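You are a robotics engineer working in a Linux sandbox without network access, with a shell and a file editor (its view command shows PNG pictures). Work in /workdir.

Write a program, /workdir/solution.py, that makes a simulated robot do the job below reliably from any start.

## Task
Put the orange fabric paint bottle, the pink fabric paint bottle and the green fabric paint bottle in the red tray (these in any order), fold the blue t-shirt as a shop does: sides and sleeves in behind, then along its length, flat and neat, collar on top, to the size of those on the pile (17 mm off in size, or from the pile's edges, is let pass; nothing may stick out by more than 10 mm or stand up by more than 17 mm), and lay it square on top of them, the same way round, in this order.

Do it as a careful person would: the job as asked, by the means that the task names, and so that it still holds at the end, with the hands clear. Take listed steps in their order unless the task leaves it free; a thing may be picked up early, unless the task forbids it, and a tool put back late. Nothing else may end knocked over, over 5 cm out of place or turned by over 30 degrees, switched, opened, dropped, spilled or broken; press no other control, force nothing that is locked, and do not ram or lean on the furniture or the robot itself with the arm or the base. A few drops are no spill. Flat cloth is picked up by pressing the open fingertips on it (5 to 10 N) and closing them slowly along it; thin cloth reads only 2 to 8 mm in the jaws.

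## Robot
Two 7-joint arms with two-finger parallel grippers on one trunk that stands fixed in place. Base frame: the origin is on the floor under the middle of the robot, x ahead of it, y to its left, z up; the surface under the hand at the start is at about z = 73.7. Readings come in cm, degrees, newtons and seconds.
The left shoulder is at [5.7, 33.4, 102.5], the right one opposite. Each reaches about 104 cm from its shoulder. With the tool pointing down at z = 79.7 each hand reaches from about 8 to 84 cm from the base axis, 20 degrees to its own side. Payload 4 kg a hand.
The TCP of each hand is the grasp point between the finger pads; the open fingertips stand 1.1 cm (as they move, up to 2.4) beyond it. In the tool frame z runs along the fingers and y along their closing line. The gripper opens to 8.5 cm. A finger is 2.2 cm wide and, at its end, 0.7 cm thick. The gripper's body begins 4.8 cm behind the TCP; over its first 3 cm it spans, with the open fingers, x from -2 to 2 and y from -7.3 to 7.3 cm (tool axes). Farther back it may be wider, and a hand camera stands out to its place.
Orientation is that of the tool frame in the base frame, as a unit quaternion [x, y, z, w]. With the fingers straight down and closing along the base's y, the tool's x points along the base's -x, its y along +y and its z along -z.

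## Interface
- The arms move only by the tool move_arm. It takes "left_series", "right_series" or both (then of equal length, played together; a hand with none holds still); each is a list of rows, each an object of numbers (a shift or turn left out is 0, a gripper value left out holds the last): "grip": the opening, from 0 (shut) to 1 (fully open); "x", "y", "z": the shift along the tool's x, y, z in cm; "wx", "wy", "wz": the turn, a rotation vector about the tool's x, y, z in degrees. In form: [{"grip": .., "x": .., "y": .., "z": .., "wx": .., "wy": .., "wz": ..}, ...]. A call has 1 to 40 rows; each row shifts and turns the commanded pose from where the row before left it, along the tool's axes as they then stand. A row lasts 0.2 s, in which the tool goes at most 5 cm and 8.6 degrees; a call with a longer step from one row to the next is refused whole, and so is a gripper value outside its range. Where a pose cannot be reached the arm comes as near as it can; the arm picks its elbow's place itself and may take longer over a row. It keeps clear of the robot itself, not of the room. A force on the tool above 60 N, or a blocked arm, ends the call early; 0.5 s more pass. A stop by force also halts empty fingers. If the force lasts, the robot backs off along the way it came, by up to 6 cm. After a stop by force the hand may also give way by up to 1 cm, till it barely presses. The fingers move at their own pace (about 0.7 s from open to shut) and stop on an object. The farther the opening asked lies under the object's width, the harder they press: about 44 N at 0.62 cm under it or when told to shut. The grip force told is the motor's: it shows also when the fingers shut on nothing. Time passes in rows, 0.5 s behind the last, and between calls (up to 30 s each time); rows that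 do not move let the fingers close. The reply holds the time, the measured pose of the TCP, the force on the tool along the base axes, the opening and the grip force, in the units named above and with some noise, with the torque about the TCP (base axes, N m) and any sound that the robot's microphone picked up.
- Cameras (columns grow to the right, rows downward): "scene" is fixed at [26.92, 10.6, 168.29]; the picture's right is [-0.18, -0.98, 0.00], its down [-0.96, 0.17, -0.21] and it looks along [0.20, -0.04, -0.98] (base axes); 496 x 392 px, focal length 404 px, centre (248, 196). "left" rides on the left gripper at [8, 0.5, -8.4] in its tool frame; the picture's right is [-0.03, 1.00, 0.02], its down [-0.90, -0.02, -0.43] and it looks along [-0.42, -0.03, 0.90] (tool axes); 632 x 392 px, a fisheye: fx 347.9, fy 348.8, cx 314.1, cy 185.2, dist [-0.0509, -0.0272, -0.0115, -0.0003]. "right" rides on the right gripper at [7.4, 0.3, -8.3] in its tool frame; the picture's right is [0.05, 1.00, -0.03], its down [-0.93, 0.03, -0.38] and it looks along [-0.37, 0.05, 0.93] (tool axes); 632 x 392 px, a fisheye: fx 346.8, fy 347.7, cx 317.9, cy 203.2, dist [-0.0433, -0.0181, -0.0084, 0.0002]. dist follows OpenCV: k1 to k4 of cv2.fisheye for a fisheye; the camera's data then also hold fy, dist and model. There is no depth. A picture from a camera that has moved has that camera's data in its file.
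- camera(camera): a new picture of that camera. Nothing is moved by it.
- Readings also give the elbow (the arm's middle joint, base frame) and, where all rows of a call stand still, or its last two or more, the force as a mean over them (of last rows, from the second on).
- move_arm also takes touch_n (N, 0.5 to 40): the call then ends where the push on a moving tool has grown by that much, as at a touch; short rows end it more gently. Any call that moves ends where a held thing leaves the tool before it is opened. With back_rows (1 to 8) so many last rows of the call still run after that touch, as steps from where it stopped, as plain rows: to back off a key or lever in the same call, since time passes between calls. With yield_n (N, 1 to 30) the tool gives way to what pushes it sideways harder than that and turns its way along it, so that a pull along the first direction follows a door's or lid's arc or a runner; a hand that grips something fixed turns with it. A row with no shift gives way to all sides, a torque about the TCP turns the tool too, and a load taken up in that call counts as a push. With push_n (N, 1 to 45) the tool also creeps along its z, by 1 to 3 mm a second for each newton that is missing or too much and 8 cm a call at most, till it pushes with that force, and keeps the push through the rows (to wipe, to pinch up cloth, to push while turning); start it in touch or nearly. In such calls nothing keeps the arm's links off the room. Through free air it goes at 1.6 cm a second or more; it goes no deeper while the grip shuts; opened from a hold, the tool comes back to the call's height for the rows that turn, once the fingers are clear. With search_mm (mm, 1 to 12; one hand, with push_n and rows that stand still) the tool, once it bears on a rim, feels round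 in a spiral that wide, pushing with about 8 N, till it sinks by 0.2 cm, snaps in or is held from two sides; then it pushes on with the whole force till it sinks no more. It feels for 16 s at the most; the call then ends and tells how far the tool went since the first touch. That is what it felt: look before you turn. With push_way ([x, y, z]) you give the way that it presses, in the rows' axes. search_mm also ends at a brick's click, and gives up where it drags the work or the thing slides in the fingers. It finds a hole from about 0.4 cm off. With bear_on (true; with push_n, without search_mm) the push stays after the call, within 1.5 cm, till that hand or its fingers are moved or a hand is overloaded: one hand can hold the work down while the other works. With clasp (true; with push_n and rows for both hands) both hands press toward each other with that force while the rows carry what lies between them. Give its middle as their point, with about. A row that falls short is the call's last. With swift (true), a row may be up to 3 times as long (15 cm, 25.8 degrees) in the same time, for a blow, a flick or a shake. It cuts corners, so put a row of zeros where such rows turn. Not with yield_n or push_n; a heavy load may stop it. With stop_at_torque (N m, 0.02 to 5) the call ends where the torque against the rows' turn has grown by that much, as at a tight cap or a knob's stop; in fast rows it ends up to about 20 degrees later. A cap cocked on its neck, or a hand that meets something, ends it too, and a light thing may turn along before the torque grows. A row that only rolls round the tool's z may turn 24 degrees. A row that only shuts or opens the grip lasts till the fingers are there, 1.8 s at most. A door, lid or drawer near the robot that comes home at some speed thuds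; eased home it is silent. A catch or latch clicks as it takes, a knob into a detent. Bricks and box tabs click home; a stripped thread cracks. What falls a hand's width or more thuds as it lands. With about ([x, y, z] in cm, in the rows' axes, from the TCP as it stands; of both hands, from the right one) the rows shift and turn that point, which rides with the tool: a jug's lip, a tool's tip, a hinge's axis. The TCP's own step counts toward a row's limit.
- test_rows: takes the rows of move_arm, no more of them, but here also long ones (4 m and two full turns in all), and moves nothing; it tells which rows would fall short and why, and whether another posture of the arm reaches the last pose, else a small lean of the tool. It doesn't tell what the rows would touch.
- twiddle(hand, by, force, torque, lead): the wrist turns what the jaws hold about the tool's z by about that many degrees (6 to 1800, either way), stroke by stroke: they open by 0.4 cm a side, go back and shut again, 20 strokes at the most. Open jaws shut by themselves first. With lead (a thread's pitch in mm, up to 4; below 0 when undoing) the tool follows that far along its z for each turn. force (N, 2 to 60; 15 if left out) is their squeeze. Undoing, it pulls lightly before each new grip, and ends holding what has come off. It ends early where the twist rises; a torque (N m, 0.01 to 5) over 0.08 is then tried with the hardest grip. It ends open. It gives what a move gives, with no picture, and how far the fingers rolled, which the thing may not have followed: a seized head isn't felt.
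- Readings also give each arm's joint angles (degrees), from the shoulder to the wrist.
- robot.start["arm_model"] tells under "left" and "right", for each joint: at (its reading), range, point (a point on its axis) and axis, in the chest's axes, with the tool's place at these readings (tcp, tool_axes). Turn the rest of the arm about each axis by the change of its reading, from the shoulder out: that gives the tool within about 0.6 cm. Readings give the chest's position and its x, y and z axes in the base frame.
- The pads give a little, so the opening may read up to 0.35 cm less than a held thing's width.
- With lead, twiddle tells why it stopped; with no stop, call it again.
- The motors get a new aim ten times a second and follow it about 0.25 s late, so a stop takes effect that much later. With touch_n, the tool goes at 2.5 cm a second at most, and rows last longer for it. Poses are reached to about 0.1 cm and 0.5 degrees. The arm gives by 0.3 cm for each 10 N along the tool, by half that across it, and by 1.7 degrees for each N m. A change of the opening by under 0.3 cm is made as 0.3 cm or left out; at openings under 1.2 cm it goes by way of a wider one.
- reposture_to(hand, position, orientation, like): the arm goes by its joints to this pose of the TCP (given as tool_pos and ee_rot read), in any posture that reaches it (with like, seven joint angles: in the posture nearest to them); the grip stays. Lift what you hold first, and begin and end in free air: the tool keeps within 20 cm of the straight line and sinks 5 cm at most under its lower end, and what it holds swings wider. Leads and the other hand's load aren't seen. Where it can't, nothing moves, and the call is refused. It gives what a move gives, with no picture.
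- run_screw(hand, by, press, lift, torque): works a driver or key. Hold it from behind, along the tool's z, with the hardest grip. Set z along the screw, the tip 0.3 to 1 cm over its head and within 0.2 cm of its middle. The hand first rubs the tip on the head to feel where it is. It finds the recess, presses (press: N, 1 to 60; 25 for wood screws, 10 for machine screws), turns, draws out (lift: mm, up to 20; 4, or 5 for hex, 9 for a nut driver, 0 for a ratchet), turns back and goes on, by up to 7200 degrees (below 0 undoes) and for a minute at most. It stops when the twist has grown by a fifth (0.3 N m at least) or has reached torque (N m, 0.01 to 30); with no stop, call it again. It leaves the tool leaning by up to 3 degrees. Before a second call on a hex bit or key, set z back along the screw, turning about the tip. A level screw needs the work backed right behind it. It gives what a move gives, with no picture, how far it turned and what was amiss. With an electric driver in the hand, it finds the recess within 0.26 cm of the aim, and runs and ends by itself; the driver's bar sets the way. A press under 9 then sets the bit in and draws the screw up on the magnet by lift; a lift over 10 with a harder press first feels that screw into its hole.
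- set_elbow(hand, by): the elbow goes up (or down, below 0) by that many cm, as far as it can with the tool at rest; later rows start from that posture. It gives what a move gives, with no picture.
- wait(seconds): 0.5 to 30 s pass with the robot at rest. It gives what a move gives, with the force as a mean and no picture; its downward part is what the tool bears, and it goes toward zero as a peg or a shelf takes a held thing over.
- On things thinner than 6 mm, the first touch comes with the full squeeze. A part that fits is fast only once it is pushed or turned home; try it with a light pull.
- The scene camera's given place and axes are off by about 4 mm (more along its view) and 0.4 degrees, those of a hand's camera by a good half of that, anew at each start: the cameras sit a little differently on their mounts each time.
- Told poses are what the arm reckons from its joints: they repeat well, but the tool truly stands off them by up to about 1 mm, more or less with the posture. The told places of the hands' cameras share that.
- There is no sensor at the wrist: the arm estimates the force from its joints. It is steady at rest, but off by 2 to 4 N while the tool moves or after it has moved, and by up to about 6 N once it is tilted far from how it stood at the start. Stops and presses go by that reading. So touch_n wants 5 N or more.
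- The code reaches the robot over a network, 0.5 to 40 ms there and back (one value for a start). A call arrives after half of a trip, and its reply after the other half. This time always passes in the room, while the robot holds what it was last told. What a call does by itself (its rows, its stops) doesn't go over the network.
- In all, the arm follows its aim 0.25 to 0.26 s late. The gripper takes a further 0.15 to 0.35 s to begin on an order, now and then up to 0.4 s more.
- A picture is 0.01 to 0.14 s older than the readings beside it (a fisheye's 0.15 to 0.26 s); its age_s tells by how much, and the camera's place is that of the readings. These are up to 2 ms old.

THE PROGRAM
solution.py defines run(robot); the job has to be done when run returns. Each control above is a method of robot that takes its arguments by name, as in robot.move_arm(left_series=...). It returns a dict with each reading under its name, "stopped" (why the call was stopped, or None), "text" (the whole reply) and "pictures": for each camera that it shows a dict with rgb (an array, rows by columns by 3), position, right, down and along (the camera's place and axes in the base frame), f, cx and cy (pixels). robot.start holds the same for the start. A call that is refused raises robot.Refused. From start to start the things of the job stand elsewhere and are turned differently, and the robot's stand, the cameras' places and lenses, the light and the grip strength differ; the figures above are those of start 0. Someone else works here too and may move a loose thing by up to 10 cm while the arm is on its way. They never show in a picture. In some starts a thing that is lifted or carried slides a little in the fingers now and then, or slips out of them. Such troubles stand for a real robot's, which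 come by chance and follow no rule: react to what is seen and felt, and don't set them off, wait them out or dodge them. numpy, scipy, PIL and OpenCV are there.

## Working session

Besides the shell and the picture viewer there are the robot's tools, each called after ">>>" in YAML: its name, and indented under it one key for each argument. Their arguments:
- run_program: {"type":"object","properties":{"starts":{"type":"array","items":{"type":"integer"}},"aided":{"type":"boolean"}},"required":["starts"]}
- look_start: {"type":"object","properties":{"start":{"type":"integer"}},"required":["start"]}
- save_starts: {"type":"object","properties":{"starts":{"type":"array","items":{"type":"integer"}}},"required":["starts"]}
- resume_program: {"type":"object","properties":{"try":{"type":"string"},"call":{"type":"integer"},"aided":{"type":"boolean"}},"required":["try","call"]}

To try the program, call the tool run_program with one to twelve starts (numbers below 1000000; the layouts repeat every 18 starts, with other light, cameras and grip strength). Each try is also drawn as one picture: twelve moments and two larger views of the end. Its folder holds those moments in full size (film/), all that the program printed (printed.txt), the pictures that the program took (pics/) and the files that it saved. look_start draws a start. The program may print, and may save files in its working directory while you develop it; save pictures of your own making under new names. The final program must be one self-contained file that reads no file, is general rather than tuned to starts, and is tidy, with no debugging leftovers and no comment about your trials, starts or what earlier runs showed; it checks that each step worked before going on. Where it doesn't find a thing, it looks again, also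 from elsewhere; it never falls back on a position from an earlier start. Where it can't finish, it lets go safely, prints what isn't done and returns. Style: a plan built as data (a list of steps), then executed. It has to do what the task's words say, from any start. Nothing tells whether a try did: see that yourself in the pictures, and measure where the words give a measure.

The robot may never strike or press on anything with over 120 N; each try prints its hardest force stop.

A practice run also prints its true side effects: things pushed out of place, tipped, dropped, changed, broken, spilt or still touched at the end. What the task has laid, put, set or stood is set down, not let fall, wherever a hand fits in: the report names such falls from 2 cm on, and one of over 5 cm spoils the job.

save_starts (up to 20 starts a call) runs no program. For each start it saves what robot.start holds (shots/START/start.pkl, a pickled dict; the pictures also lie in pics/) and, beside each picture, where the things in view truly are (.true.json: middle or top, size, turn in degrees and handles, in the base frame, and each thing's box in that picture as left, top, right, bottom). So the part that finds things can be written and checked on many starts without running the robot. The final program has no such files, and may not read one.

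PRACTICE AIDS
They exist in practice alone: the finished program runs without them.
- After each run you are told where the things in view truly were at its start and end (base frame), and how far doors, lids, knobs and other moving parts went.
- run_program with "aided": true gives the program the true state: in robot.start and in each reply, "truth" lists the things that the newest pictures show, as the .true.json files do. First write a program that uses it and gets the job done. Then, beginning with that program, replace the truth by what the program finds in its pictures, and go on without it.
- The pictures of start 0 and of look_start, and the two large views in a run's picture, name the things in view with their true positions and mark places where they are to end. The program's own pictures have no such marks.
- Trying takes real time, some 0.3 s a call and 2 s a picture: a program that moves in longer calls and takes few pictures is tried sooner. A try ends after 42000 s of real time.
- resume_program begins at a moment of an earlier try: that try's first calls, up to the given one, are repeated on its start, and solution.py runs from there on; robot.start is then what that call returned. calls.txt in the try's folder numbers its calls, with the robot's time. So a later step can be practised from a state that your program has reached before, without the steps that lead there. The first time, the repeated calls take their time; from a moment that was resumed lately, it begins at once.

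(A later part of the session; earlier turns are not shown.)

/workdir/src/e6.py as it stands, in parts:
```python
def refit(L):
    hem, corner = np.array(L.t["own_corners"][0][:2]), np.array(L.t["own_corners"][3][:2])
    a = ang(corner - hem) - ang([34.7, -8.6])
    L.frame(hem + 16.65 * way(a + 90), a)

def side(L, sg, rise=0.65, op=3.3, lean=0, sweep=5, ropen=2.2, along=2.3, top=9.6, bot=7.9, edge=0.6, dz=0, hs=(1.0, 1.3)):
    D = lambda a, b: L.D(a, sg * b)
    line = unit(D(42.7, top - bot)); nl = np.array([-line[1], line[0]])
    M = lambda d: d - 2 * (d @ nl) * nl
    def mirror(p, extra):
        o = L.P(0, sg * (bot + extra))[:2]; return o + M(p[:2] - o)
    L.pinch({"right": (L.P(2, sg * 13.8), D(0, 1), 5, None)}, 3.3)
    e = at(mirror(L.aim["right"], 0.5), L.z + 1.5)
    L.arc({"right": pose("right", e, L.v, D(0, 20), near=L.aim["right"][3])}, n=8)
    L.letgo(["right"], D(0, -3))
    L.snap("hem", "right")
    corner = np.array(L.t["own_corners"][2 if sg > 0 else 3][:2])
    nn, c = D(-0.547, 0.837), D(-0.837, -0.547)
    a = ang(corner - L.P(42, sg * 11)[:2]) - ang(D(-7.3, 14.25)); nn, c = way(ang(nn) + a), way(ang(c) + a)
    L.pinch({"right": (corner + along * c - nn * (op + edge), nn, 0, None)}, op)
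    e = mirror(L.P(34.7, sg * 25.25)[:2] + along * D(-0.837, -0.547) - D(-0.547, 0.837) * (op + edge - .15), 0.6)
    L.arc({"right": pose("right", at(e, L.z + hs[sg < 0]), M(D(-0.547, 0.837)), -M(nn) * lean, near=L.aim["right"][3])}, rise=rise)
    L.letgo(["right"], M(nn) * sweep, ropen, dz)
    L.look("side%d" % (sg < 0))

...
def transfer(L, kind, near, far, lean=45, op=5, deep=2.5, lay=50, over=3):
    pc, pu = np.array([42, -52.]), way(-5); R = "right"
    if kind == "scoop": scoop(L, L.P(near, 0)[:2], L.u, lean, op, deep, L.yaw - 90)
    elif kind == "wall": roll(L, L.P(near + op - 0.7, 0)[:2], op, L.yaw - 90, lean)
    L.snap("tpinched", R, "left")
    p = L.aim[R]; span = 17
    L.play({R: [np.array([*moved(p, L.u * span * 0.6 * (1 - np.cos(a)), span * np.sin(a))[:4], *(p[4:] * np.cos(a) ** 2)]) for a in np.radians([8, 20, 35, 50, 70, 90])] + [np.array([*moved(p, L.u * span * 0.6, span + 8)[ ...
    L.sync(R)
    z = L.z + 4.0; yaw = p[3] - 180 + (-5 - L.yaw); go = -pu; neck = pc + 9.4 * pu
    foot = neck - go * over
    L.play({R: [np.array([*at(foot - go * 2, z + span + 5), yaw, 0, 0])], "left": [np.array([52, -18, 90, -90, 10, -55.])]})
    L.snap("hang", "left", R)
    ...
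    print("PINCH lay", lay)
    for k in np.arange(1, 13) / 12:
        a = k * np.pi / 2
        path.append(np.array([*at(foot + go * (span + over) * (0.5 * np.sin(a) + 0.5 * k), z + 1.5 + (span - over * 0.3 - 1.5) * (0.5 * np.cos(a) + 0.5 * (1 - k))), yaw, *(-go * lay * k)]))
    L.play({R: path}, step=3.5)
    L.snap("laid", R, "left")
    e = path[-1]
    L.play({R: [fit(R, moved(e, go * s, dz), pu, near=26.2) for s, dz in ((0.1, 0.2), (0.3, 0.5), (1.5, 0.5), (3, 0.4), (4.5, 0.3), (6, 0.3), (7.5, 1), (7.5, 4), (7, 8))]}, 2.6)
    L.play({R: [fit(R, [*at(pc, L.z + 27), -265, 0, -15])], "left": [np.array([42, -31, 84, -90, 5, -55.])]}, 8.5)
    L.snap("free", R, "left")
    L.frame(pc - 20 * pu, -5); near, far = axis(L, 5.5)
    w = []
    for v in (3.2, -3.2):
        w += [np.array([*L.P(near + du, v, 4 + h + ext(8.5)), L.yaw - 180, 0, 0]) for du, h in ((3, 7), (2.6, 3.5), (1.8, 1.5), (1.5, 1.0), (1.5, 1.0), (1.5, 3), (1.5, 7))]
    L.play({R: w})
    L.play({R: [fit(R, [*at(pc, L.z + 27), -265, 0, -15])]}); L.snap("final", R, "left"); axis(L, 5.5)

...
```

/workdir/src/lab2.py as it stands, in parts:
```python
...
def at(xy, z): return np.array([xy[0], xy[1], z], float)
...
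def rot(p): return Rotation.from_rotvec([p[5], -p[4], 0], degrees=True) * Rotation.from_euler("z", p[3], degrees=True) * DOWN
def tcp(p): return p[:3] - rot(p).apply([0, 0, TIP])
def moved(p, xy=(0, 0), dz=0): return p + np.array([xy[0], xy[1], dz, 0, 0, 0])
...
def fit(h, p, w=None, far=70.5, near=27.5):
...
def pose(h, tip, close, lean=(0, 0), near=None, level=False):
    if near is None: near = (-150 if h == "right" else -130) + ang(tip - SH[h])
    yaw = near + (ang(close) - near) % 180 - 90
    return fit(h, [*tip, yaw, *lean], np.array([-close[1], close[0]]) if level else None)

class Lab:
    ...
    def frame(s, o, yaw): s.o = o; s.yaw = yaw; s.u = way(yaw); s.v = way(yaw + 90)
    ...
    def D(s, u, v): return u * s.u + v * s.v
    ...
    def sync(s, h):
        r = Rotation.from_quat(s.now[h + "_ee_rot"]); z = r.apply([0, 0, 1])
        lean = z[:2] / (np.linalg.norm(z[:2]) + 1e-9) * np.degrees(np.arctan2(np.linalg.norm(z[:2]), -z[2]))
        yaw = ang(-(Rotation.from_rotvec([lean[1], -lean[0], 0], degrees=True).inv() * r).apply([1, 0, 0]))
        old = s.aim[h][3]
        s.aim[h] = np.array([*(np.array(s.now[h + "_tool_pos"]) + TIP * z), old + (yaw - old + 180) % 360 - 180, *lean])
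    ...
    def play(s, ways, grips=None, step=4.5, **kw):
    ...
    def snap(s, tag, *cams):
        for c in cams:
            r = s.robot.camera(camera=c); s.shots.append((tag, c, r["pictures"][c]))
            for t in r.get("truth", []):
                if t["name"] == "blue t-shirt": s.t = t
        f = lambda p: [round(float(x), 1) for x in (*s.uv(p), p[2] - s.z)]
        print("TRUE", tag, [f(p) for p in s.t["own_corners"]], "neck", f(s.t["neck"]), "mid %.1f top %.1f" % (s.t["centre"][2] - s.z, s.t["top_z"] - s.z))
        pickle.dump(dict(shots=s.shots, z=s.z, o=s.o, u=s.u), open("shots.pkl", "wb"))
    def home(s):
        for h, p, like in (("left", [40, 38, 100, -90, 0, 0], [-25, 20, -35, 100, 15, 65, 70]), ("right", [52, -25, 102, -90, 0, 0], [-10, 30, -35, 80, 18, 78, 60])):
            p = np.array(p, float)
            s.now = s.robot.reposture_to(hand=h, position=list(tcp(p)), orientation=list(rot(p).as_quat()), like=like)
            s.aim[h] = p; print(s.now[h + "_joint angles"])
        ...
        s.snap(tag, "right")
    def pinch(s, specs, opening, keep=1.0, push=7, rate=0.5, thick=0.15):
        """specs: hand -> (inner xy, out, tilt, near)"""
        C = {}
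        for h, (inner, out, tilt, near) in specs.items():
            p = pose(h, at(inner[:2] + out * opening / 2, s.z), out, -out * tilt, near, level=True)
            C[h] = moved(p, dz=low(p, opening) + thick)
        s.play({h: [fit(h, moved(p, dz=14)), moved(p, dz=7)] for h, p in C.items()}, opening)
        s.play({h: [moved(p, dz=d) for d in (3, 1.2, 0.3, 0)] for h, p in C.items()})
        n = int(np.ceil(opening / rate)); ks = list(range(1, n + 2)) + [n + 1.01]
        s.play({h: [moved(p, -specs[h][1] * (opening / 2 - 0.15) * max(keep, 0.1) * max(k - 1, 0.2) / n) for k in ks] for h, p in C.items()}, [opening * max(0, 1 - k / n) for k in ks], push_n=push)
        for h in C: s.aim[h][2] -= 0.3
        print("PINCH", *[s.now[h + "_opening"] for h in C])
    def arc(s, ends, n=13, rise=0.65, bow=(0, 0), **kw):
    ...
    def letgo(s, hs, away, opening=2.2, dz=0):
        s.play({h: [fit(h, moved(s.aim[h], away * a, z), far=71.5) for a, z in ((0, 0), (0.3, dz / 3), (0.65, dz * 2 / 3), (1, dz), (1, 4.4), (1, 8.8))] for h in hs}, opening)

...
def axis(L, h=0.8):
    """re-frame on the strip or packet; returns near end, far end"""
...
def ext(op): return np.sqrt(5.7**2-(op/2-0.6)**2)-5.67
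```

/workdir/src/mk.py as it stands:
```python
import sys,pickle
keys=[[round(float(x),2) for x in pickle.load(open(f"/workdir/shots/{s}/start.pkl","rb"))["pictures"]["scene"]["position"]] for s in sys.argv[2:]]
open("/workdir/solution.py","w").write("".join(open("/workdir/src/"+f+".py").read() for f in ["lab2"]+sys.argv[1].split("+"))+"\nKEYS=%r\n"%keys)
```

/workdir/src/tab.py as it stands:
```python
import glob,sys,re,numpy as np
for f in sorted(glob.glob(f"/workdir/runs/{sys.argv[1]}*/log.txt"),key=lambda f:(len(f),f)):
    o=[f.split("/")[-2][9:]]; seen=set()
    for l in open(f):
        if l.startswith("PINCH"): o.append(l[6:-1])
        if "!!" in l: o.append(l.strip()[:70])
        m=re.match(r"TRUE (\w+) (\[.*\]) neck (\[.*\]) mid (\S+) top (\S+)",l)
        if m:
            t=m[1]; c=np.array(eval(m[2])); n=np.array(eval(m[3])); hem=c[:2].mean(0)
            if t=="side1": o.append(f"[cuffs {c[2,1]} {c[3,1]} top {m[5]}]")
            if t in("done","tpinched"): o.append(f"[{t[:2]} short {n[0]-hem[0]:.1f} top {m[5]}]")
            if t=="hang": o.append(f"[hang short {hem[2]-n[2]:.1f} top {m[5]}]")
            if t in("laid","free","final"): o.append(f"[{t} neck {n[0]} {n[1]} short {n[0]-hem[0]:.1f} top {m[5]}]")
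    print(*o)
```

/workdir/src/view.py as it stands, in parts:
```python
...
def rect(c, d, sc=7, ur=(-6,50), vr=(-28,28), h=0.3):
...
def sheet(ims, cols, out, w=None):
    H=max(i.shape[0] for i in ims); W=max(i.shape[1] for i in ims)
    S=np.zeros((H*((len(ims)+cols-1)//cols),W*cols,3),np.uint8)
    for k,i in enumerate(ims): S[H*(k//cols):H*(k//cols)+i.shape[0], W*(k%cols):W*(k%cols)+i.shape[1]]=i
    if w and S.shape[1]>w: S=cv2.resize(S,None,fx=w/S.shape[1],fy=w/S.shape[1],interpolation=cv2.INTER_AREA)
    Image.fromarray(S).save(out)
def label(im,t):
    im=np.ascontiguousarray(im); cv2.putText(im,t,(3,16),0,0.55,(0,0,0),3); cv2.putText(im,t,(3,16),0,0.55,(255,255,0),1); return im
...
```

View /workdir/v/a.png

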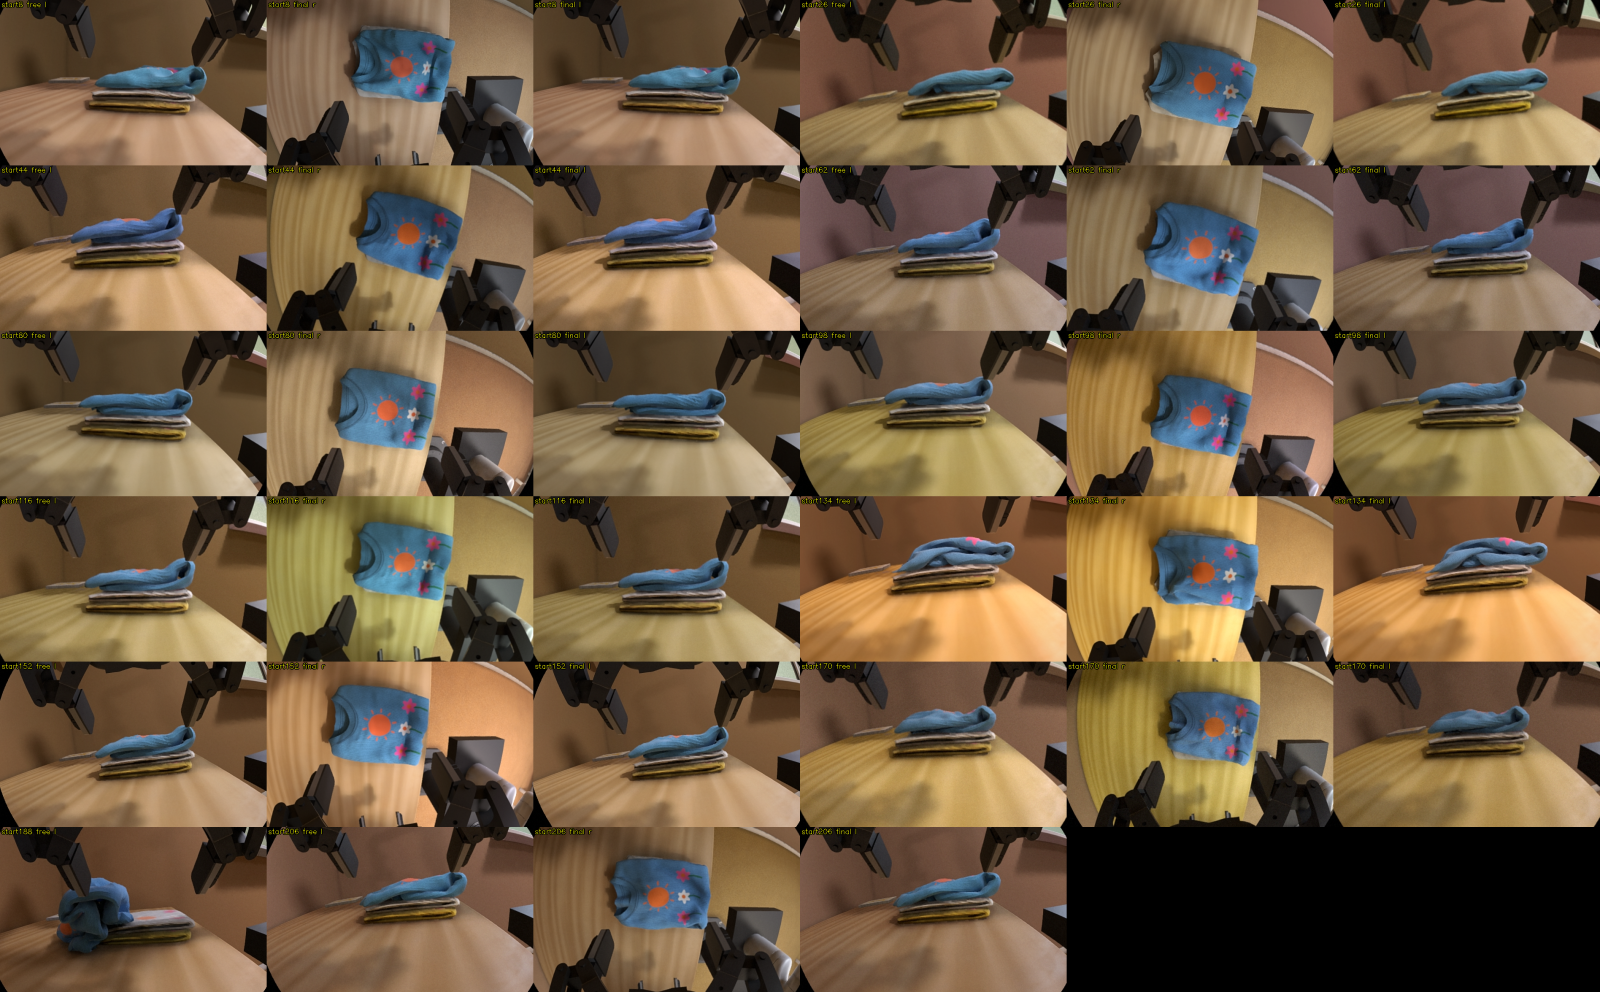

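```bash
cd /workdir; grep -B2 "!!" runs/012_start188/log.txt | cut -c1-330; cat > src/v5.py <<'E'
from view import *
ims=[]
a=np.radians(-3); u=np.array([np.cos(a),np.sin(a)])
for f in sorted(glob.glob("/workdir/runs/"+sys.argv[1]+"*/shots.pkl"), key=lambda f:(len(f),f)):
    d=pickle.load(open(f,"rb"))
    for t,cam,c in d["shots"]:
        if t in("side0","side1","done") and cam=="right": ims.append(label(rect(c,dict(o=np.array([33.2,-18.2]),u=u,z=d["z"]),8,(-2,46),(-12.5,12.5),0.8),f.split("/")[-2][9:]))
sheet(ims,9,"/workdir/v/a.png",1800)
E
cd src; python3 v5.py 012
```

```text
 t 103.5 +4.7 n 25 real 116 right [  56.3  -53.3  101.  -275.     0.     0. ] err [3.06 8.28 0.04] F [0.7, 0.2, 2.1] open 0.88 16.1 [  19.   64.  110.   64.  106. -117. -175.]
 t 103.5 +4.7 n 25 real 116 left [ 52. -18.  90. -90.  10. -55.] err [ 2.32  3.8  -0.25] F [-2.3, -1.4, 1.4] open 8.51 0.1 [-123.  -58. -118.   96. -109.   84.  -52.]
   !! ['right hand out of reach, approached as far as the arm can: row 20 (row 20: joint 6, 7 at its end (1 is at the shoulder); short by 1.2 cm and 7.0 degrees)']
--
PINCH lay 17
 t 104.3 +0.8 n 20 real 18 right [  35.9  -51.5   80.5 -275.    16.9   -1.5] err [24.04  6.16 20.41] F [-0.3, -1.0, 1.6] open 0.88 15.8 [  18.   64.  110.   65.  106. -117. -175.]
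   !! ['right hand out of reach, approached as far as the arm can: row 1 (row 1: joint 6, 7 at its end (1 is at the shoulder); short by 1.3 cm and 5.0 degrees)']
```

View /workdir/v/a.png

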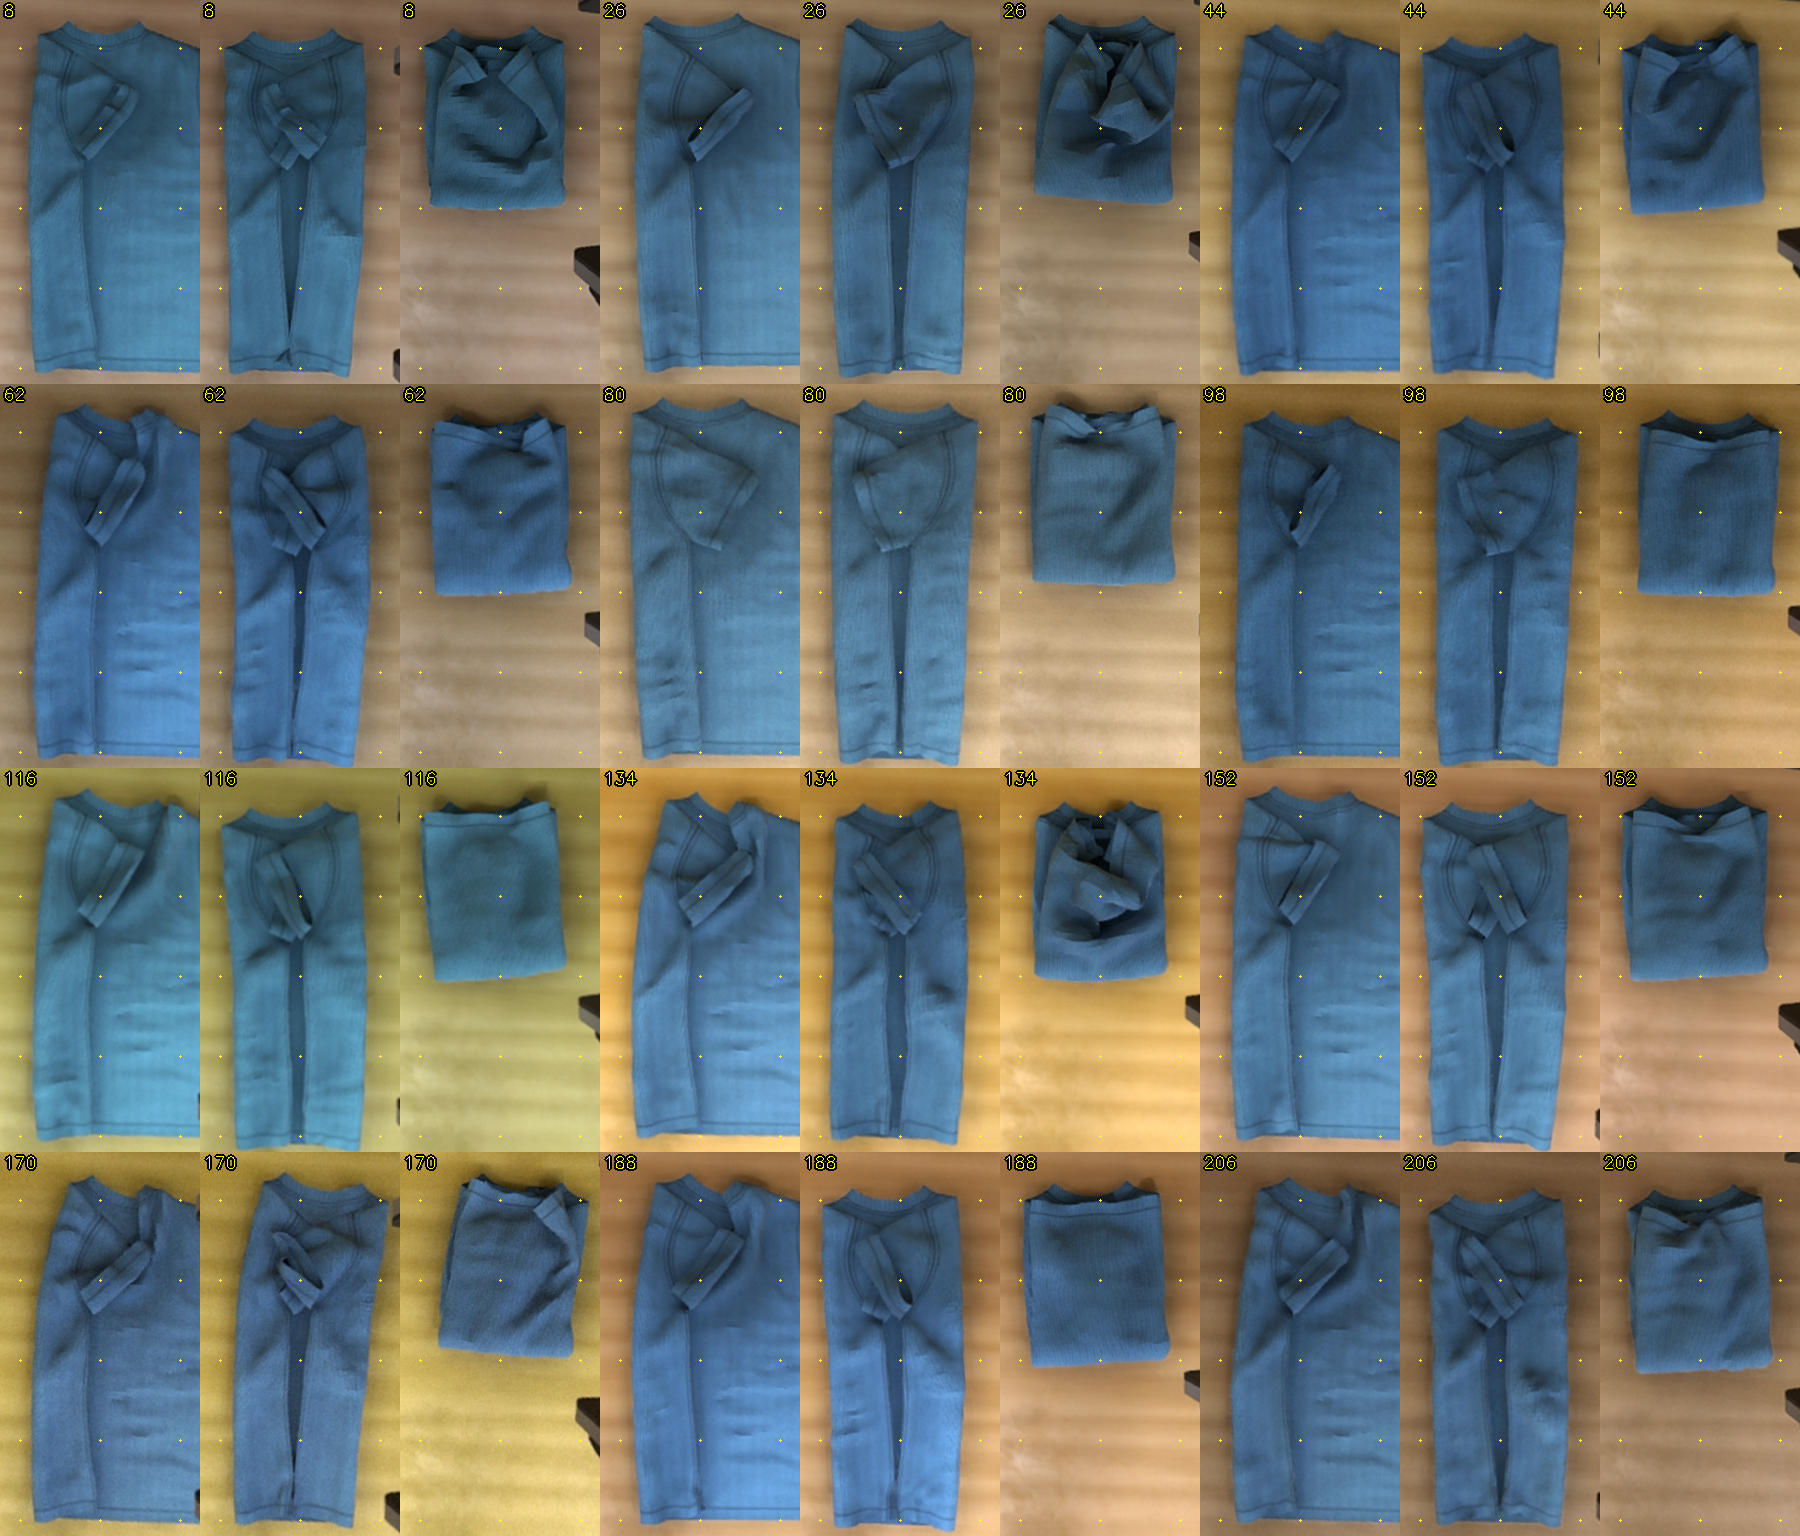

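```bash
cd /workdir
python3 - <<'E'
s=open('src/e6.py').read()
s=s[:s.index("    L.play({R: [fit(R, [*at(pc, L.z + 27)")]
s=s.replace("lean=0, sweep=5, ropen=2.2","lean=10, sweep=4, ropen=2.2, tilt=1.5, sp=2.6").replace("hs=(1.0, 1.3)","hs=(1.5, 1.9)")
s=s.replace('''    L.look("side%d" % (sg < 0))''','''    L.snap("curl", "right")
    spread(L, e - M(D(-0.547, 0.837)) * 4.4 + M(D(-0.837, -0.547)) * sp, M(D(-0.547, 0.837)), L.z + 0.6, tilt)
    L.look("side%d" % (sg < 0))''').replace("-M(nn) * lean","-M(D(-0.547, 0.837)) * lean").replace("M(nn) * sweep","M(D(-0.547, 0.837)) * sweep")
s=s.replace("near + op - 0.7","near + op - 1.2")
s+='''    top = lambda: fit(R, [*at(pc, L.z + 27), -265, 0, -15])
    L.play({R: [top()], "left": [np.array([42, -28, 84, -90, 5, -55.])]}, 8.5)
    L.frame(pc - 20 * pu, -5); L.snap("free", "left", R)
    near, far = axis(L, 5.5); L.sync(R)
    for k, t in enumerate(["ABH", "BAH", "CAH"][L.var % 3]):
        for sg in (1, -1):
            P = lambda du, h: np.array([*L.P(near + du, sg * 2.6, 4 + h + ext(8.5)), L.yaw - 180, 0, 0])
            if t == "A": L.play({R: [P(*a) for a in ((3, 7), (2.6, 3.5), (1.8, 1.5), (1.3, 0.8), (1.3, 0.8), (1.3, 3), (1.3, 7))]}, 8.5)
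            if t == "C": L.play({R: [P(*a) for a in ((7, 7), (7, 3), (6, 1.8), (4, 1.6), (2, 1.5), (0, 1.5), (-2, 1.5), (-2, 4), (-2, 7))]}, 8.5)
            if t == "B": spread(L, L.P(near + 7.5, sg * 6.3)[:2], -L.u, L.z + 4.8, 3); L.sync(R)
            if t == "H":
                L.play({R: [P(*a) for a in ((0.8, 7), (0.8, 3), (0.8, 0.8))]}, 8.5)
                L.play({R: [P(0.8 + 0.01 * i, 0.8) for i in range(5)]}, push_n=30)
                L.play({R: [P(0.8, 7)]}); L.sync(R)
        L.play({R: [top()]}, 8.5); L.snap("fix%d" % k, "left", R)

def spread(L, a, d, z, tilt):
    p = pose("right", at(a, z), d, d * tilt, near=L.aim["right"][3], level=True)
    q = lambda o, dz=0: moved(p, d * o / 2, ext(o) + dz)
    L.play({"right": [q(1.3, h) for h in (7, 3, 1, 0)]}, 1.3)
    ops = [1.3, 1.3, 2.4, 3.5, 4.6, 5.7, 6.7, 7.6, 8.5, 8.5]
    L.play({"right": [q(o + 0.01 * i) for i, o in enumerate([1.35] + ops[:-1])]}, ops, push_n=5)
    L.play({"right": [moved(L.aim["right"], dz=h) for h in (3, 7)]}); L.sync("right")

def look(s, tag, c=None, h=32):
    c = s.P(22, 0) if c is None else c
    p = fit("right", [*at(c[:2] - s.v, s.z + h), s.yaw - 90, *(15 * s.v)])
    s.play({"right": [moved(s.aim["right"], dz=6)]}, 8.5)
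    s.now = s.robot.reposture_to(hand="right", position=list(tcp(p)), orientation=list(rot(p).as_quat()), like=[-10, 30, -35, 80, 18, 78, 60])
    s.aim["right"] = p; s.sync("right"); s.snap(tag, "right")
Lab.look = look

def run(robot):
    L = Lab(robot); L.home(); var = L.var; two = var % 2
    kw = [dict(), dict(op=2.6), dict(tilt=4)][var // 4]; kw["bot"] = 8.2 if two else 7.3
    side(L, 1, **kw); refit(L); side(L, -1, **kw)
    near, far = axis(L)
    if two:
        L.play({"left": [np.array([40, 12, 95, -90, 0, 0.])], "right": [np.array([42, -32, 95, -270, 0, 0.])]})
        V = {"left": 5.2, "right": -5.2}; N = {"left": -90, "right": -270}
        L.pinch({h: (L.P(near + 3.3, v), -L.u, 7, N[h]) for h, v in V.items()}, 4.2, side={h: -L.v * v for h, v in V.items()})
        L.arc({h: pose(h, L.P(far - 3.0, v, 2.4), L.u, -L.v * v * 1.5, near=N[h]) for h, v in V.items()}, n=16, rise=0.6)
        L.letgo(list(V), L.u * 4.5, 2.4, -0.4)
        L.play({"left": [np.array([45, 30, 100, -90, 0, 0.])]}, 8.5)
    else:
        L.pinch({"right": (L.P(near + 3.6, 0), -L.u, 7, -90)}, 4.4)
        L.arc({"right": pose("right", L.P(far - 3.2, 0, 2.3), L.u, -L.u * 12, near=-90)}, n=16, rise=0.6)
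        L.letgo(["right"], L.u * 4.5, 2.4, -0.3)
    L.look("done", L.P(32, 0), 26)
    near, far = axis(L, 1.2)
    L.play({"left": [fit("left", [*L.P(30, 20, 13), -90, 0, -45])]}, 8.5)
    transfer(L, "wall", near, far, lean=[7, 25][var // 2 % 2], op=8)
'''
open('src/e7.py','w').write(s)
s=open('src/lab2.py').read()
s=s.replace("rate=0.5, thick=0.15):","rate=0.5, thick=0.15, side={}):").replace("out, -out * tilt, near, level=True)","out, -out * tilt + side.get(h, 0), near, level=True)")
open('src/lab2.py','w').write(s)
s=open('src/tab.py').read()
s=s.replace('("laid","free","final")','("free","fix0","fix1","fix2")').replace('if t=="side1"','if t in("side1","curl","side0")')
open('src/tab.py','w').write(s)
E
python3 src/mk.py e7 8 26 44 62 80 98 116 134 152 170 188 206; python3 -m py_compile solution.py
```

```text
(no output)
```

>>> run_program:
  starts: [8,26,44,62,80,98,116,134,152,170,188,206]
  aided: true

```text
start 8: the program ran to its end; ended at 161 s after 86 calls; force stops 0; side effects: none; picture: runs/013_start8/film.png
truly, at the start (base frame, cm): fabric paint bottle middle [37.3, 18.8, 79.7], turned 65.0 degrees; red tray top [53.9, 11.2, 75.3], turned -93.0 degrees; fabric paint bottle middle [34.0, 8.5, 79.7], turned -102.0 degrees; fabric paint bottle middle [41.4, 2.8, 79.7], turned -81.0 degrees; blue t-shirt middle [56.4, -19.5, 75.2], its own corners (two of the hem, then the upper outer ends) [[32.3, -34.8, 75.1], [34.1, -1.6, 75.2], [69.2, 5.1, 75.3], [66.5, -45.3, 75.3]], the middle of its top edge [76.6, -20.5, 75.1], 100% lying open; bottle tray middle [53.9, 11.2, 76.0], turned -93.0 degrees; folded white t-shirt middle [42.0, -52.0, 77.9]
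truly, at the end (base frame, cm): fabric paint bottle middle [37.3, 18.8, 79.7], turned 65.0 degrees; red tray top [53.9, 11.2, 75.3], turned -93.0 degrees; fabric paint bottle middle [34.0, 8.5, 79.7], turned -102.0 degrees; fabric paint bottle middle [41.4, 2.8, 79.7], turned -81.0 degrees; blue t-shirt middle [38.0, -52.0, 79.4], its own corners (two of the hem, then the upper outer ends) [[47.2, -49.6, 79.2], [44.7, -54.4, 79.2], [44.0, -46.9, 80.9], [41.4, -59.3, 80.0]], the middle of its top edge [49.9, -54.0, 79.2], 26% lying open; folded white t-shirt middle [41.8, -52.0, 77.5]; folded yellow t-shirt middle [42.6, -51.4, 75.8]; bottle tray middle [53.9, 11.2, 76.0], turned -93.0 degrees

start 26: the program ran to its end; ended at 181 s after 88 calls; force stops 0; side effects: none; picture: runs/013_start26/film.png
truly, at the start (base frame, cm): fabric paint bottle middle [37.3, 18.8, 79.7], turned 65.0 degrees; red tray top [53.9, 11.2, 75.3], turned -93.0 degrees; fabric paint bottle middle [34.0, 8.5, 79.7], turned -102.0 degrees; fabric paint bottle middle [41.4, 2.8, 79.7], turned -81.0 degrees; blue t-shirt middle [56.4, -19.4, 75.2], its own corners (two of the hem, then the upper outer ends) [[32.3, -34.8, 75.1], [34.1, -1.6, 75.2], [69.2, 5.1, 75.3], [66.5, -45.3, 75.3]], the middle of its top edge [76.6, -20.5, 75.1], 100% lying open; bottle tray middle [53.9, 11.2, 76.0], turned -93.0 degrees; folded white t-shirt middle [42.0, -52.0, 77.9]; folded yellow t-shirt middle [42.6, -51.4, 75.9]
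truly, at the end (base frame, cm): fabric paint bottle middle [37.3, 18.8, 79.7], turned 65.0 degrees; red tray top [53.9, 11.2, 75.3], turned -93.0 degrees; fabric paint bottle middle [34.0, 8.5, 79.7], turned -102.0 degrees; blue t-shirt middle [33.2, -50.9, 78.6], its own corners (two of the hem, then the upper outer ends) [[44.0, -50.7, 80.2], [44.3, -53.0, 80.3], [36.2, -44.5, 79.9], [35.2, -58.0, 79.2]], the middle of its top edge [44.0, -51.1, 80.6], 25% lying open; folded white t-shirt middle [41.8, -52.0, 77.6]; folded yellow t-shirt middle [42.6, -51.4, 75.9]; bottle tray middle [53.9, 11.2, 76.0], turned -93.0 degrees

start 44: the program ran to its end; ended at 160 s after 82 calls; force stops 0; side effects: none; picture: runs/013_start44/film.png
truly, at the start (base frame, cm): fabric paint bottle middle [37.3, 18.8, 79.7], turned 65.0 degrees; red tray top [53.9, 11.2, 75.3], turned -93.0 degrees; fabric paint bottle middle [34.0, 8.5, 79.7], turned -102.0 degrees; fabric paint bottle middle [41.4, 2.8, 79.7], turned -81.0 degrees; blue t-shirt middle [56.4, -19.5, 75.2], its own corners (two of the hem, then the upper outer ends) [[32.3, -34.8, 75.1], [34.1, -1.6, 75.2], [69.2, 5.1, 75.3], [66.5, -45.3, 75.3]], the middle of its top edge [76.6, -20.5, 75.1], 100% lying open; bottle tray middle [53.9, 11.2, 76.0], turned -93.0 degrees; folded white t-shirt middle [42.0, -52.0, 77.9]; folded yellow t-shirt middle [42.6, -51.4, 75.9]
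truly, at the end (base frame, cm): fabric paint bottle middle [37.3, 18.8, 79.7], turned 65.0 degrees; red tray top [53.9, 11.2, 75.3], turned -93.0 degrees; fabric paint bottle middle [34.0, 8.5, 79.7], turned -102.0 degrees; fabric paint bottle middle [41.4, 2.8, 79.7], turned -81.0 degrees; blue t-shirt middle [34.7, -50.6, 78.9], its own corners (two of the hem, then the upper outer ends) [[49.2, -50.2, 80.1], [47.7, -52.5, 80.3], [36.3, -44.0, 80.5], [38.6, -56.3, 80.0]], the middle of its top edge [42.7, -50.1, 80.2], 24% lying open; folded white t-shirt middle [41.8, -52.0, 77.6]; folded yellow t-shirt middle [42.6, -51.4, 75.8]; bottle tray middle [53.9, 11.2, 76.0], turned -93.0 degrees

start 62: the program ran to its end; ended at 181 s after 88 calls; force stops 0; side effects: none; picture: runs/013_start62/film.png
truly, at the start (base frame, cm): fabric paint bottle middle [37.3, 18.8, 79.7], turned 65.0 degrees; red tray top [53.9, 11.2, 75.3], turned -93.0 degrees; fabric paint bottle middle [34.0, 8.5, 79.7], turned -102.0 degrees; fabric paint bottle middle [41.4, 2.8, 79.7], turned -81.0 degrees; blue t-shirt middle [56.4, -19.4, 75.2], its own corners (two of the hem, then the upper outer ends) [[32.3, -34.8, 75.1], [34.1, -1.6, 75.2], [69.2, 5.1, 75.3], [66.5, -45.3, 75.3]], the middle of its top edge [76.6, -20.5, 75.1], 100% lying open; bottle tray middle [53.9, 11.2, 76.0], turned -93.0 degrees; folded white t-shirt middle [42.0, -52.0, 77.9]; folded yellow t-shirt middle [42.6, -51.4, 75.9]
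truly, at the end (base frame, cm): fabric paint bottle middle [37.3, 18.8, 79.7], turned 65.0 degrees; red tray top [53.9, 11.2, 75.3], turned -93.0 degrees; fabric paint bottle middle [34.0, 8.5, 79.7], turned -102.0 degrees; fabric paint bottle middle [41.4, 2.8, 79.7], turned -81.0 degrees; blue t-shirt middle [33.3, -51.1, 78.4], its own corners (two of the hem, then the upper outer ends) [[45.0, -50.2, 80.4], [43.7, -54.1, 80.4], [36.7, -45.0, 79.7], [35.1, -57.7, 78.8]], the middle of its top edge [43.7, -52.1, 80.7], 25% lying open; folded white t-shirt middle [41.8, -52.0, 77.6]; folded yellow t-shirt middle [42.6, -51.4, 75.8]; bottle tray middle [53.9, 11.2, 76.0], turned -93.0 degrees

start 80: the program ran to its end; ended at 167 s after 86 calls; force stops 0; side effects: none; picture: runs/013_start80/film.png
truly, at the start (base frame, cm): fabric paint bottle middle [37.3, 18.8, 79.7], turned 65.0 degrees; red tray top [53.9, 11.2, 75.3], turned -93.0 degrees; fabric paint bottle middle [34.0, 8.5, 79.7], turned -102.0 degrees; fabric paint bottle middle [41.4, 2.8, 79.7], turned -81.0 degrees; blue t-shirt middle [56.4, -19.4, 75.2], its own corners (two of the hem, then the upper outer ends) [[32.3, -34.8, 75.1], [34.1, -1.6, 75.2], [69.2, 5.1, 75.3], [66.5, -45.3, 75.3]], the middle of its top edge [76.6, -20.5, 75.1], 100% lying open; bottle tray middle [53.9, 11.2, 76.0], turned -93.0 degrees; folded white t-shirt middle [42.0, -52.0, 77.9]; folded yellow t-shirt middle [42.6, -51.4, 75.9]
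truly, at the end (base frame, cm): fabric paint bottle middle [37.3, 18.8, 79.7], turned 65.0 degrees; red tray top [53.9, 11.2, 75.3], turned -93.0 degrees; fabric paint bottle middle [34.0, 8.5, 79.7], turned -102.0 degrees; blue t-shirt middle [33.2, -51.3, 78.6], its own corners (two of the hem, then the upper outer ends) [[43.3, -50.8, 80.4], [42.6, -54.9, 80.0], [38.1, -45.2, 80.0], [34.5, -58.7, 79.0]], the middle of its top edge [44.4, -52.7, 79.9], 24% lying open; folded white t-shirt middle [41.8, -52.0, 77.6]; folded yellow t-shirt middle [42.6, -51.4, 75.8]; bottle tray middle [53.9, 11.2, 76.0], turned -93.0 degrees

start 98: the program ran to its end; ended at 180 s after 84 calls; force stops 0; side effects: none; picture: runs/013_start98/film.png
truly, at the start (base frame, cm): fabric paint bottle middle [37.3, 18.8, 79.7], turned 65.0 degrees; red tray top [53.9, 11.2, 75.3], turned -93.0 degrees; fabric paint bottle middle [34.0, 8.5, 79.7], turned -102.0 degrees; fabric paint bottle middle [41.4, 2.8, 79.7], turned -81.0 degrees; blue t-shirt middle [56.4, -19.5, 75.2], its own corners (two of the hem, then the upper outer ends) [[32.3, -34.8, 75.1], [34.1, -1.6, 75.2], [69.2, 5.1, 75.3], [66.5, -45.3, 75.3]], the middle of its top edge [76.6, -20.5, 75.1], 100% lying open; bottle tray middle [53.9, 11.2, 76.0], turned -93.0 degrees; folded white t-shirt middle [42.0, -52.0, 77.9]
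truly, at the end (base frame, cm): fabric paint bottle middle [37.3, 18.8, 79.7], turned 65.0 degrees; red tray top [53.9, 11.2, 75.3], turned -93.0 degrees; fabric paint bottle middle [34.0, 8.5, 79.7], turned -102.0 degrees; fabric paint bottle middle [41.4, 2.8, 79.7], turned -81.0 degrees; blue t-shirt middle [35.7, -51.3, 79.2], its own corners (two of the hem, then the upper outer ends) [[46.0, -51.1, 81.0], [43.1, -54.6, 80.9], [39.5, -44.7, 80.9], [38.7, -58.5, 80.3]], the middle of its top edge [46.6, -51.6, 81.1], 24% lying open; folded white t-shirt middle [41.7, -52.0, 77.6]; folded yellow t-shirt middle [42.5, -51.4, 75.8]; bottle tray middle [53.9, 11.2, 76.0], turned -93.0 degrees

start 116: the program ran to its end; ended at 169 s after 86 calls; force stops 0; side effects: none; picture: runs/013_start116/film.png
truly, at the start (base frame, cm): fabric paint bottle middle [37.3, 18.8, 79.7], turned 65.0 degrees; red tray top [53.9, 11.2, 75.3], turned -93.0 degrees; fabric paint bottle middle [34.0, 8.5, 79.7], turned -102.0 degrees; fabric paint bottle middle [41.4, 2.8, 79.7], turned -81.0 degrees; blue t-shirt middle [56.4, -19.4, 75.2], its own corners (two of the hem, then the upper outer ends) [[32.3, -34.8, 75.1], [34.1, -1.6, 75.2], [69.2, 5.1, 75.3], [66.5, -45.3, 75.3]], the middle of its top edge [76.6, -20.5, 75.1], 100% lying open; bottle tray middle [53.9, 11.2, 76.0], turned -93.0 degrees; folded white t-shirt middle [42.0, -52.0, 77.9]; folded yellow t-shirt middle [42.6, -51.4, 75.9]
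truly, at the end (base frame, cm): fabric paint bottle middle [37.3, 18.8, 79.7], turned 65.0 degrees; red tray top [53.9, 11.2, 75.3], turned -93.0 degrees; fabric paint bottle middle [34.0, 8.5, 79.7], turned -102.0 degrees; blue t-shirt middle [33.4, -51.2, 78.7], its own corners (two of the hem, then the upper outer ends) [[43.8, -49.5, 80.2], [42.9, -55.1, 80.1], [37.6, -45.1, 80.1], [35.5, -58.4, 79.2]], the middle of its top edge [44.5, -52.0, 79.8], 25% lying open; folded white t-shirt middle [41.8, -52.0, 77.6]; folded yellow t-shirt middle [42.6, -51.4, 75.9]; bottle tray middle [53.9, 11.2, 76.0], turned -93.0 degrees

start 134: the program ran to its end; ended at 182 s after 88 calls; force stops 0; side effects: none; picture: runs/013_start134/film.png
truly, at the start (base frame, cm): fabric paint bottle middle [37.3, 18.8, 79.7], turned 65.0 degrees; red tray top [53.9, 11.2, 75.3], turned -93.0 degrees; fabric paint bottle middle [34.0, 8.5, 79.7], turned -102.0 degrees; fabric paint bottle middle [41.4, 2.8, 79.7], turned -81.0 degrees; blue t-shirt middle [56.4, -19.4, 75.2], its own corners (two of the hem, then the upper outer ends) [[32.3, -34.8, 75.1], [34.1, -1.6, 75.2], [69.2, 5.1, 75.3], [66.5, -45.3, 75.3]], the middle of its top edge [76.6, -20.5, 75.1], 100% lying open; bottle tray middle [53.9, 11.2, 76.0], turned -93.0 degrees; folded white t-shirt middle [42.0, -52.0, 77.9]; folded yellow t-shirt middle [42.6, -51.4, 75.9]
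truly, at the end (base frame, cm): fabric paint bottle middle [37.3, 18.8, 79.7], turned 65.0 degrees; red tray top [53.9, 11.2, 75.3], turned -93.0 degrees; fabric paint bottle middle [34.0, 8.5, 79.7], turned -102.0 degrees; fabric paint bottle middle [41.4, 2.8, 79.7], turned -81.0 degrees; blue t-shirt middle [39.1, -52.1, 79.3], its own corners (two of the hem, then the upper outer ends) [[51.4, -51.8, 80.4], [51.7, -55.0, 80.3], [42.5, -46.3, 80.1], [40.5, -58.8, 79.4]], the middle of its top edge [48.4, -55.6, 80.6], 27% lying open; folded white t-shirt middle [41.8, -52.0, 77.5]; folded yellow t-shirt middle [42.6, -51.4, 75.8]; bottle tray middle [53.9, 11.2, 76.0], turned -93.0 degrees

start 152: the program ran to its end; ended at 160 s after 82 calls; force stops 0; side effects: none; picture: runs/013_start152/film.png
truly, at the start (base frame, cm): fabric paint bottle middle [37.3, 18.8, 79.7], turned 65.0 degrees; red tray top [53.9, 11.2, 75.3], turned -93.0 degrees; fabric paint bottle middle [34.0, 8.5, 79.7], turned -102.0 degrees; fabric paint bottle middle [41.4, 2.8, 79.7], turned -81.0 degrees; blue t-shirt middle [56.4, -19.4, 75.2], its own corners (two of the hem, then the upper outer ends) [[32.3, -34.8, 75.1], [34.1, -1.6, 75.2], [69.2, 5.1, 75.3], [66.5, -45.3, 75.3]], the middle of its top edge [76.6, -20.5, 75.1], 100% lying open; bottle tray middle [53.9, 11.2, 76.0], turned -93.0 degrees; folded white t-shirt middle [42.0, -52.0, 77.9]; folded yellow t-shirt middle [42.6, -51.4, 75.9]
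truly, at the end (base frame, cm): fabric paint bottle middle [37.3, 18.8, 79.7], turned 65.0 degrees; red tray top [53.9, 11.2, 75.3], turned -93.0 degrees; fabric paint bottle middle [34.0, 8.5, 79.7], turned -102.0 degrees; fabric paint bottle middle [41.4, 2.8, 79.7], turned -81.0 degrees; blue t-shirt middle [35.9, -51.8, 79.1], its own corners (two of the hem, then the upper outer ends) [[48.1, -50.9, 80.0], [46.6, -53.9, 80.2], [40.3, -46.8, 80.3], [40.3, -58.5, 79.9]], the middle of its top edge [45.3, -54.8, 80.8], 25% lying open; folded white t-shirt middle [41.8, -52.0, 77.6]; folded yellow t-shirt middle [42.6, -51.4, 75.8]; bottle tray middle [53.9, 11.2, 76.0], turned -93.0 degrees

start 170: the program ran to its end; ended at 180 s after 88 calls; force stops 0; side effects: none; picture: runs/013_start170/film.png
truly, at the start (base frame, cm): fabric paint bottle middle [37.3, 18.8, 79.7], turned 65.0 degrees; red tray top [53.9, 11.2, 75.3], turned -93.0 degrees; fabric paint bottle middle [34.0, 8.5, 79.7], turned -102.0 degrees; fabric paint bottle middle [41.4, 2.8, 79.7], turned -81.0 degrees; blue t-shirt middle [56.4, -19.4, 75.2], its own corners (two of the hem, then the upper outer ends) [[32.3, -34.8, 75.1], [34.1, -1.6, 75.2], [69.2, 5.1, 75.3], [66.5, -45.3, 75.3]], the middle of its top edge [76.6, -20.5, 75.1], 100% lying open; bottle tray middle [53.9, 11.2, 76.0], turned -93.0 degrees
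truly, at the end (base frame, cm): fabric paint bottle middle [37.3, 18.8, 79.7], turned 65.0 degrees; red tray top [53.9, 11.2, 75.3], turned -93.0 degrees; fabric paint bottle middle [41.4, 2.8, 79.7], turned -81.0 degrees; blue t-shirt middle [37.6, -52.1, 79.0], its own corners (two of the hem, then the upper outer ends) [[50.2, -49.1, 79.9], [50.2, -53.6, 80.1], [40.9, -47.4, 79.8], [40.5, -58.2, 79.3]], the middle of its top edge [46.3, -55.7, 80.1], 28% lying open; folded white t-shirt middle [41.8, -52.0, 77.5]; folded yellow t-shirt middle [42.5, -51.4, 75.8]; bottle tray middle [53.9, 11.2, 76.0], turned -93.0 degrees

start 188: the program ran to its end; ended at 166 s after 86 calls; force stops 0; side effects: none; picture: runs/013_start188/film.png
truly, at the start (base frame, cm): fabric paint bottle middle [37.3, 18.8, 79.7], turned 65.0 degrees; red tray top [53.9, 11.2, 75.3], turned -93.0 degrees; fabric paint bottle middle [34.0, 8.5, 79.7], turned -102.0 degrees; fabric paint bottle middle [41.4, 2.8, 79.7], turned -81.0 degrees; blue t-shirt middle [56.4, -19.4, 75.2], its own corners (two of the hem, then the upper outer ends) [[32.3, -34.8, 75.1], [34.1, -1.6, 75.2], [69.2, 5.1, 75.3], [66.5, -45.3, 75.3]], the middle of its top edge [76.6, -20.5, 75.1], 100% lying open; bottle tray middle [53.9, 11.2, 76.0], turned -93.0 degrees; folded white t-shirt middle [42.0, -52.0, 77.9]; folded yellow t-shirt middle [42.6, -51.4, 75.9]
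truly, at the end (base frame, cm): fabric paint bottle middle [37.3, 18.8, 79.7], turned 65.0 degrees; red tray top [53.9, 11.2, 75.3], turned -93.0 degrees; fabric paint bottle middle [34.0, 8.5, 79.7], turned -102.0 degrees; fabric paint bottle middle [41.4, 2.8, 79.7], turned -81.0 degrees; blue t-shirt middle [39.6, -51.4, 79.7], its own corners (two of the hem, then the upper outer ends) [[50.7, -50.4, 80.6], [49.3, -53.6, 79.9], [44.2, -45.1, 81.0], [42.7, -58.2, 80.1]], the middle of its top edge [50.7, -52.3, 80.2], 26% lying open; folded white t-shirt middle [41.9, -52.0, 77.5]; folded yellow t-shirt middle [42.6, -51.4, 75.8]; bottle tray middle [53.9, 11.2, 76.0], turned -93.0 degrees

start 206: the program ran to its end; ended at 182 s after 84 calls; force stops 0; side effects: none; picture: runs/013_start206/film.png
truly, at the start (base frame, cm): fabric paint bottle middle [37.3, 18.8, 79.7], turned 65.0 degrees; red tray top [53.9, 11.2, 75.3], turned -93.0 degrees; fabric paint bottle middle [34.0, 8.5, 79.7], turned -102.0 degrees; fabric paint bottle middle [41.4, 2.8, 79.7], turned -81.0 degrees; blue t-shirt middle [56.4, -19.4, 75.2], its own corners (two of the hem, then the upper outer ends) [[32.3, -34.8, 75.1], [34.1, -1.6, 75.2], [69.2, 5.1, 75.3], [66.5, -45.3, 75.3]], the middle of its top edge [76.6, -20.5, 75.1], 100% lying open; bottle tray middle [53.9, 11.2, 76.0], turned -93.0 degrees; folded white t-shirt middle [42.0, -52.0, 77.9]; folded yellow t-shirt middle [42.6, -51.4, 75.9]
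truly, at the end (base frame, cm): fabric paint bottle middle [37.3, 18.8, 79.7], turned 65.0 degrees; red tray top [53.9, 11.2, 75.3], turned -93.0 degrees; fabric paint bottle middle [34.0, 8.5, 79.7], turned -102.0 degrees; fabric paint bottle middle [41.4, 2.8, 79.7], turned -81.0 degrees; blue t-shirt middle [35.9, -51.6, 79.2], its own corners (two of the hem, then the upper outer ends) [[49.1, -50.1, 80.2], [48.7, -54.4, 80.1], [36.8, -47.8, 81.9], [39.5, -57.5, 79.8]], the middle of its top edge [44.9, -51.9, 80.6], 24% lying open; folded white t-shirt middle [41.8, -52.0, 77.5]; folded yellow t-shirt middle [42.6, -51.4, 75.8]; bottle tray middle [53.9, 11.2, 76.0], turned -93.0 degrees
```

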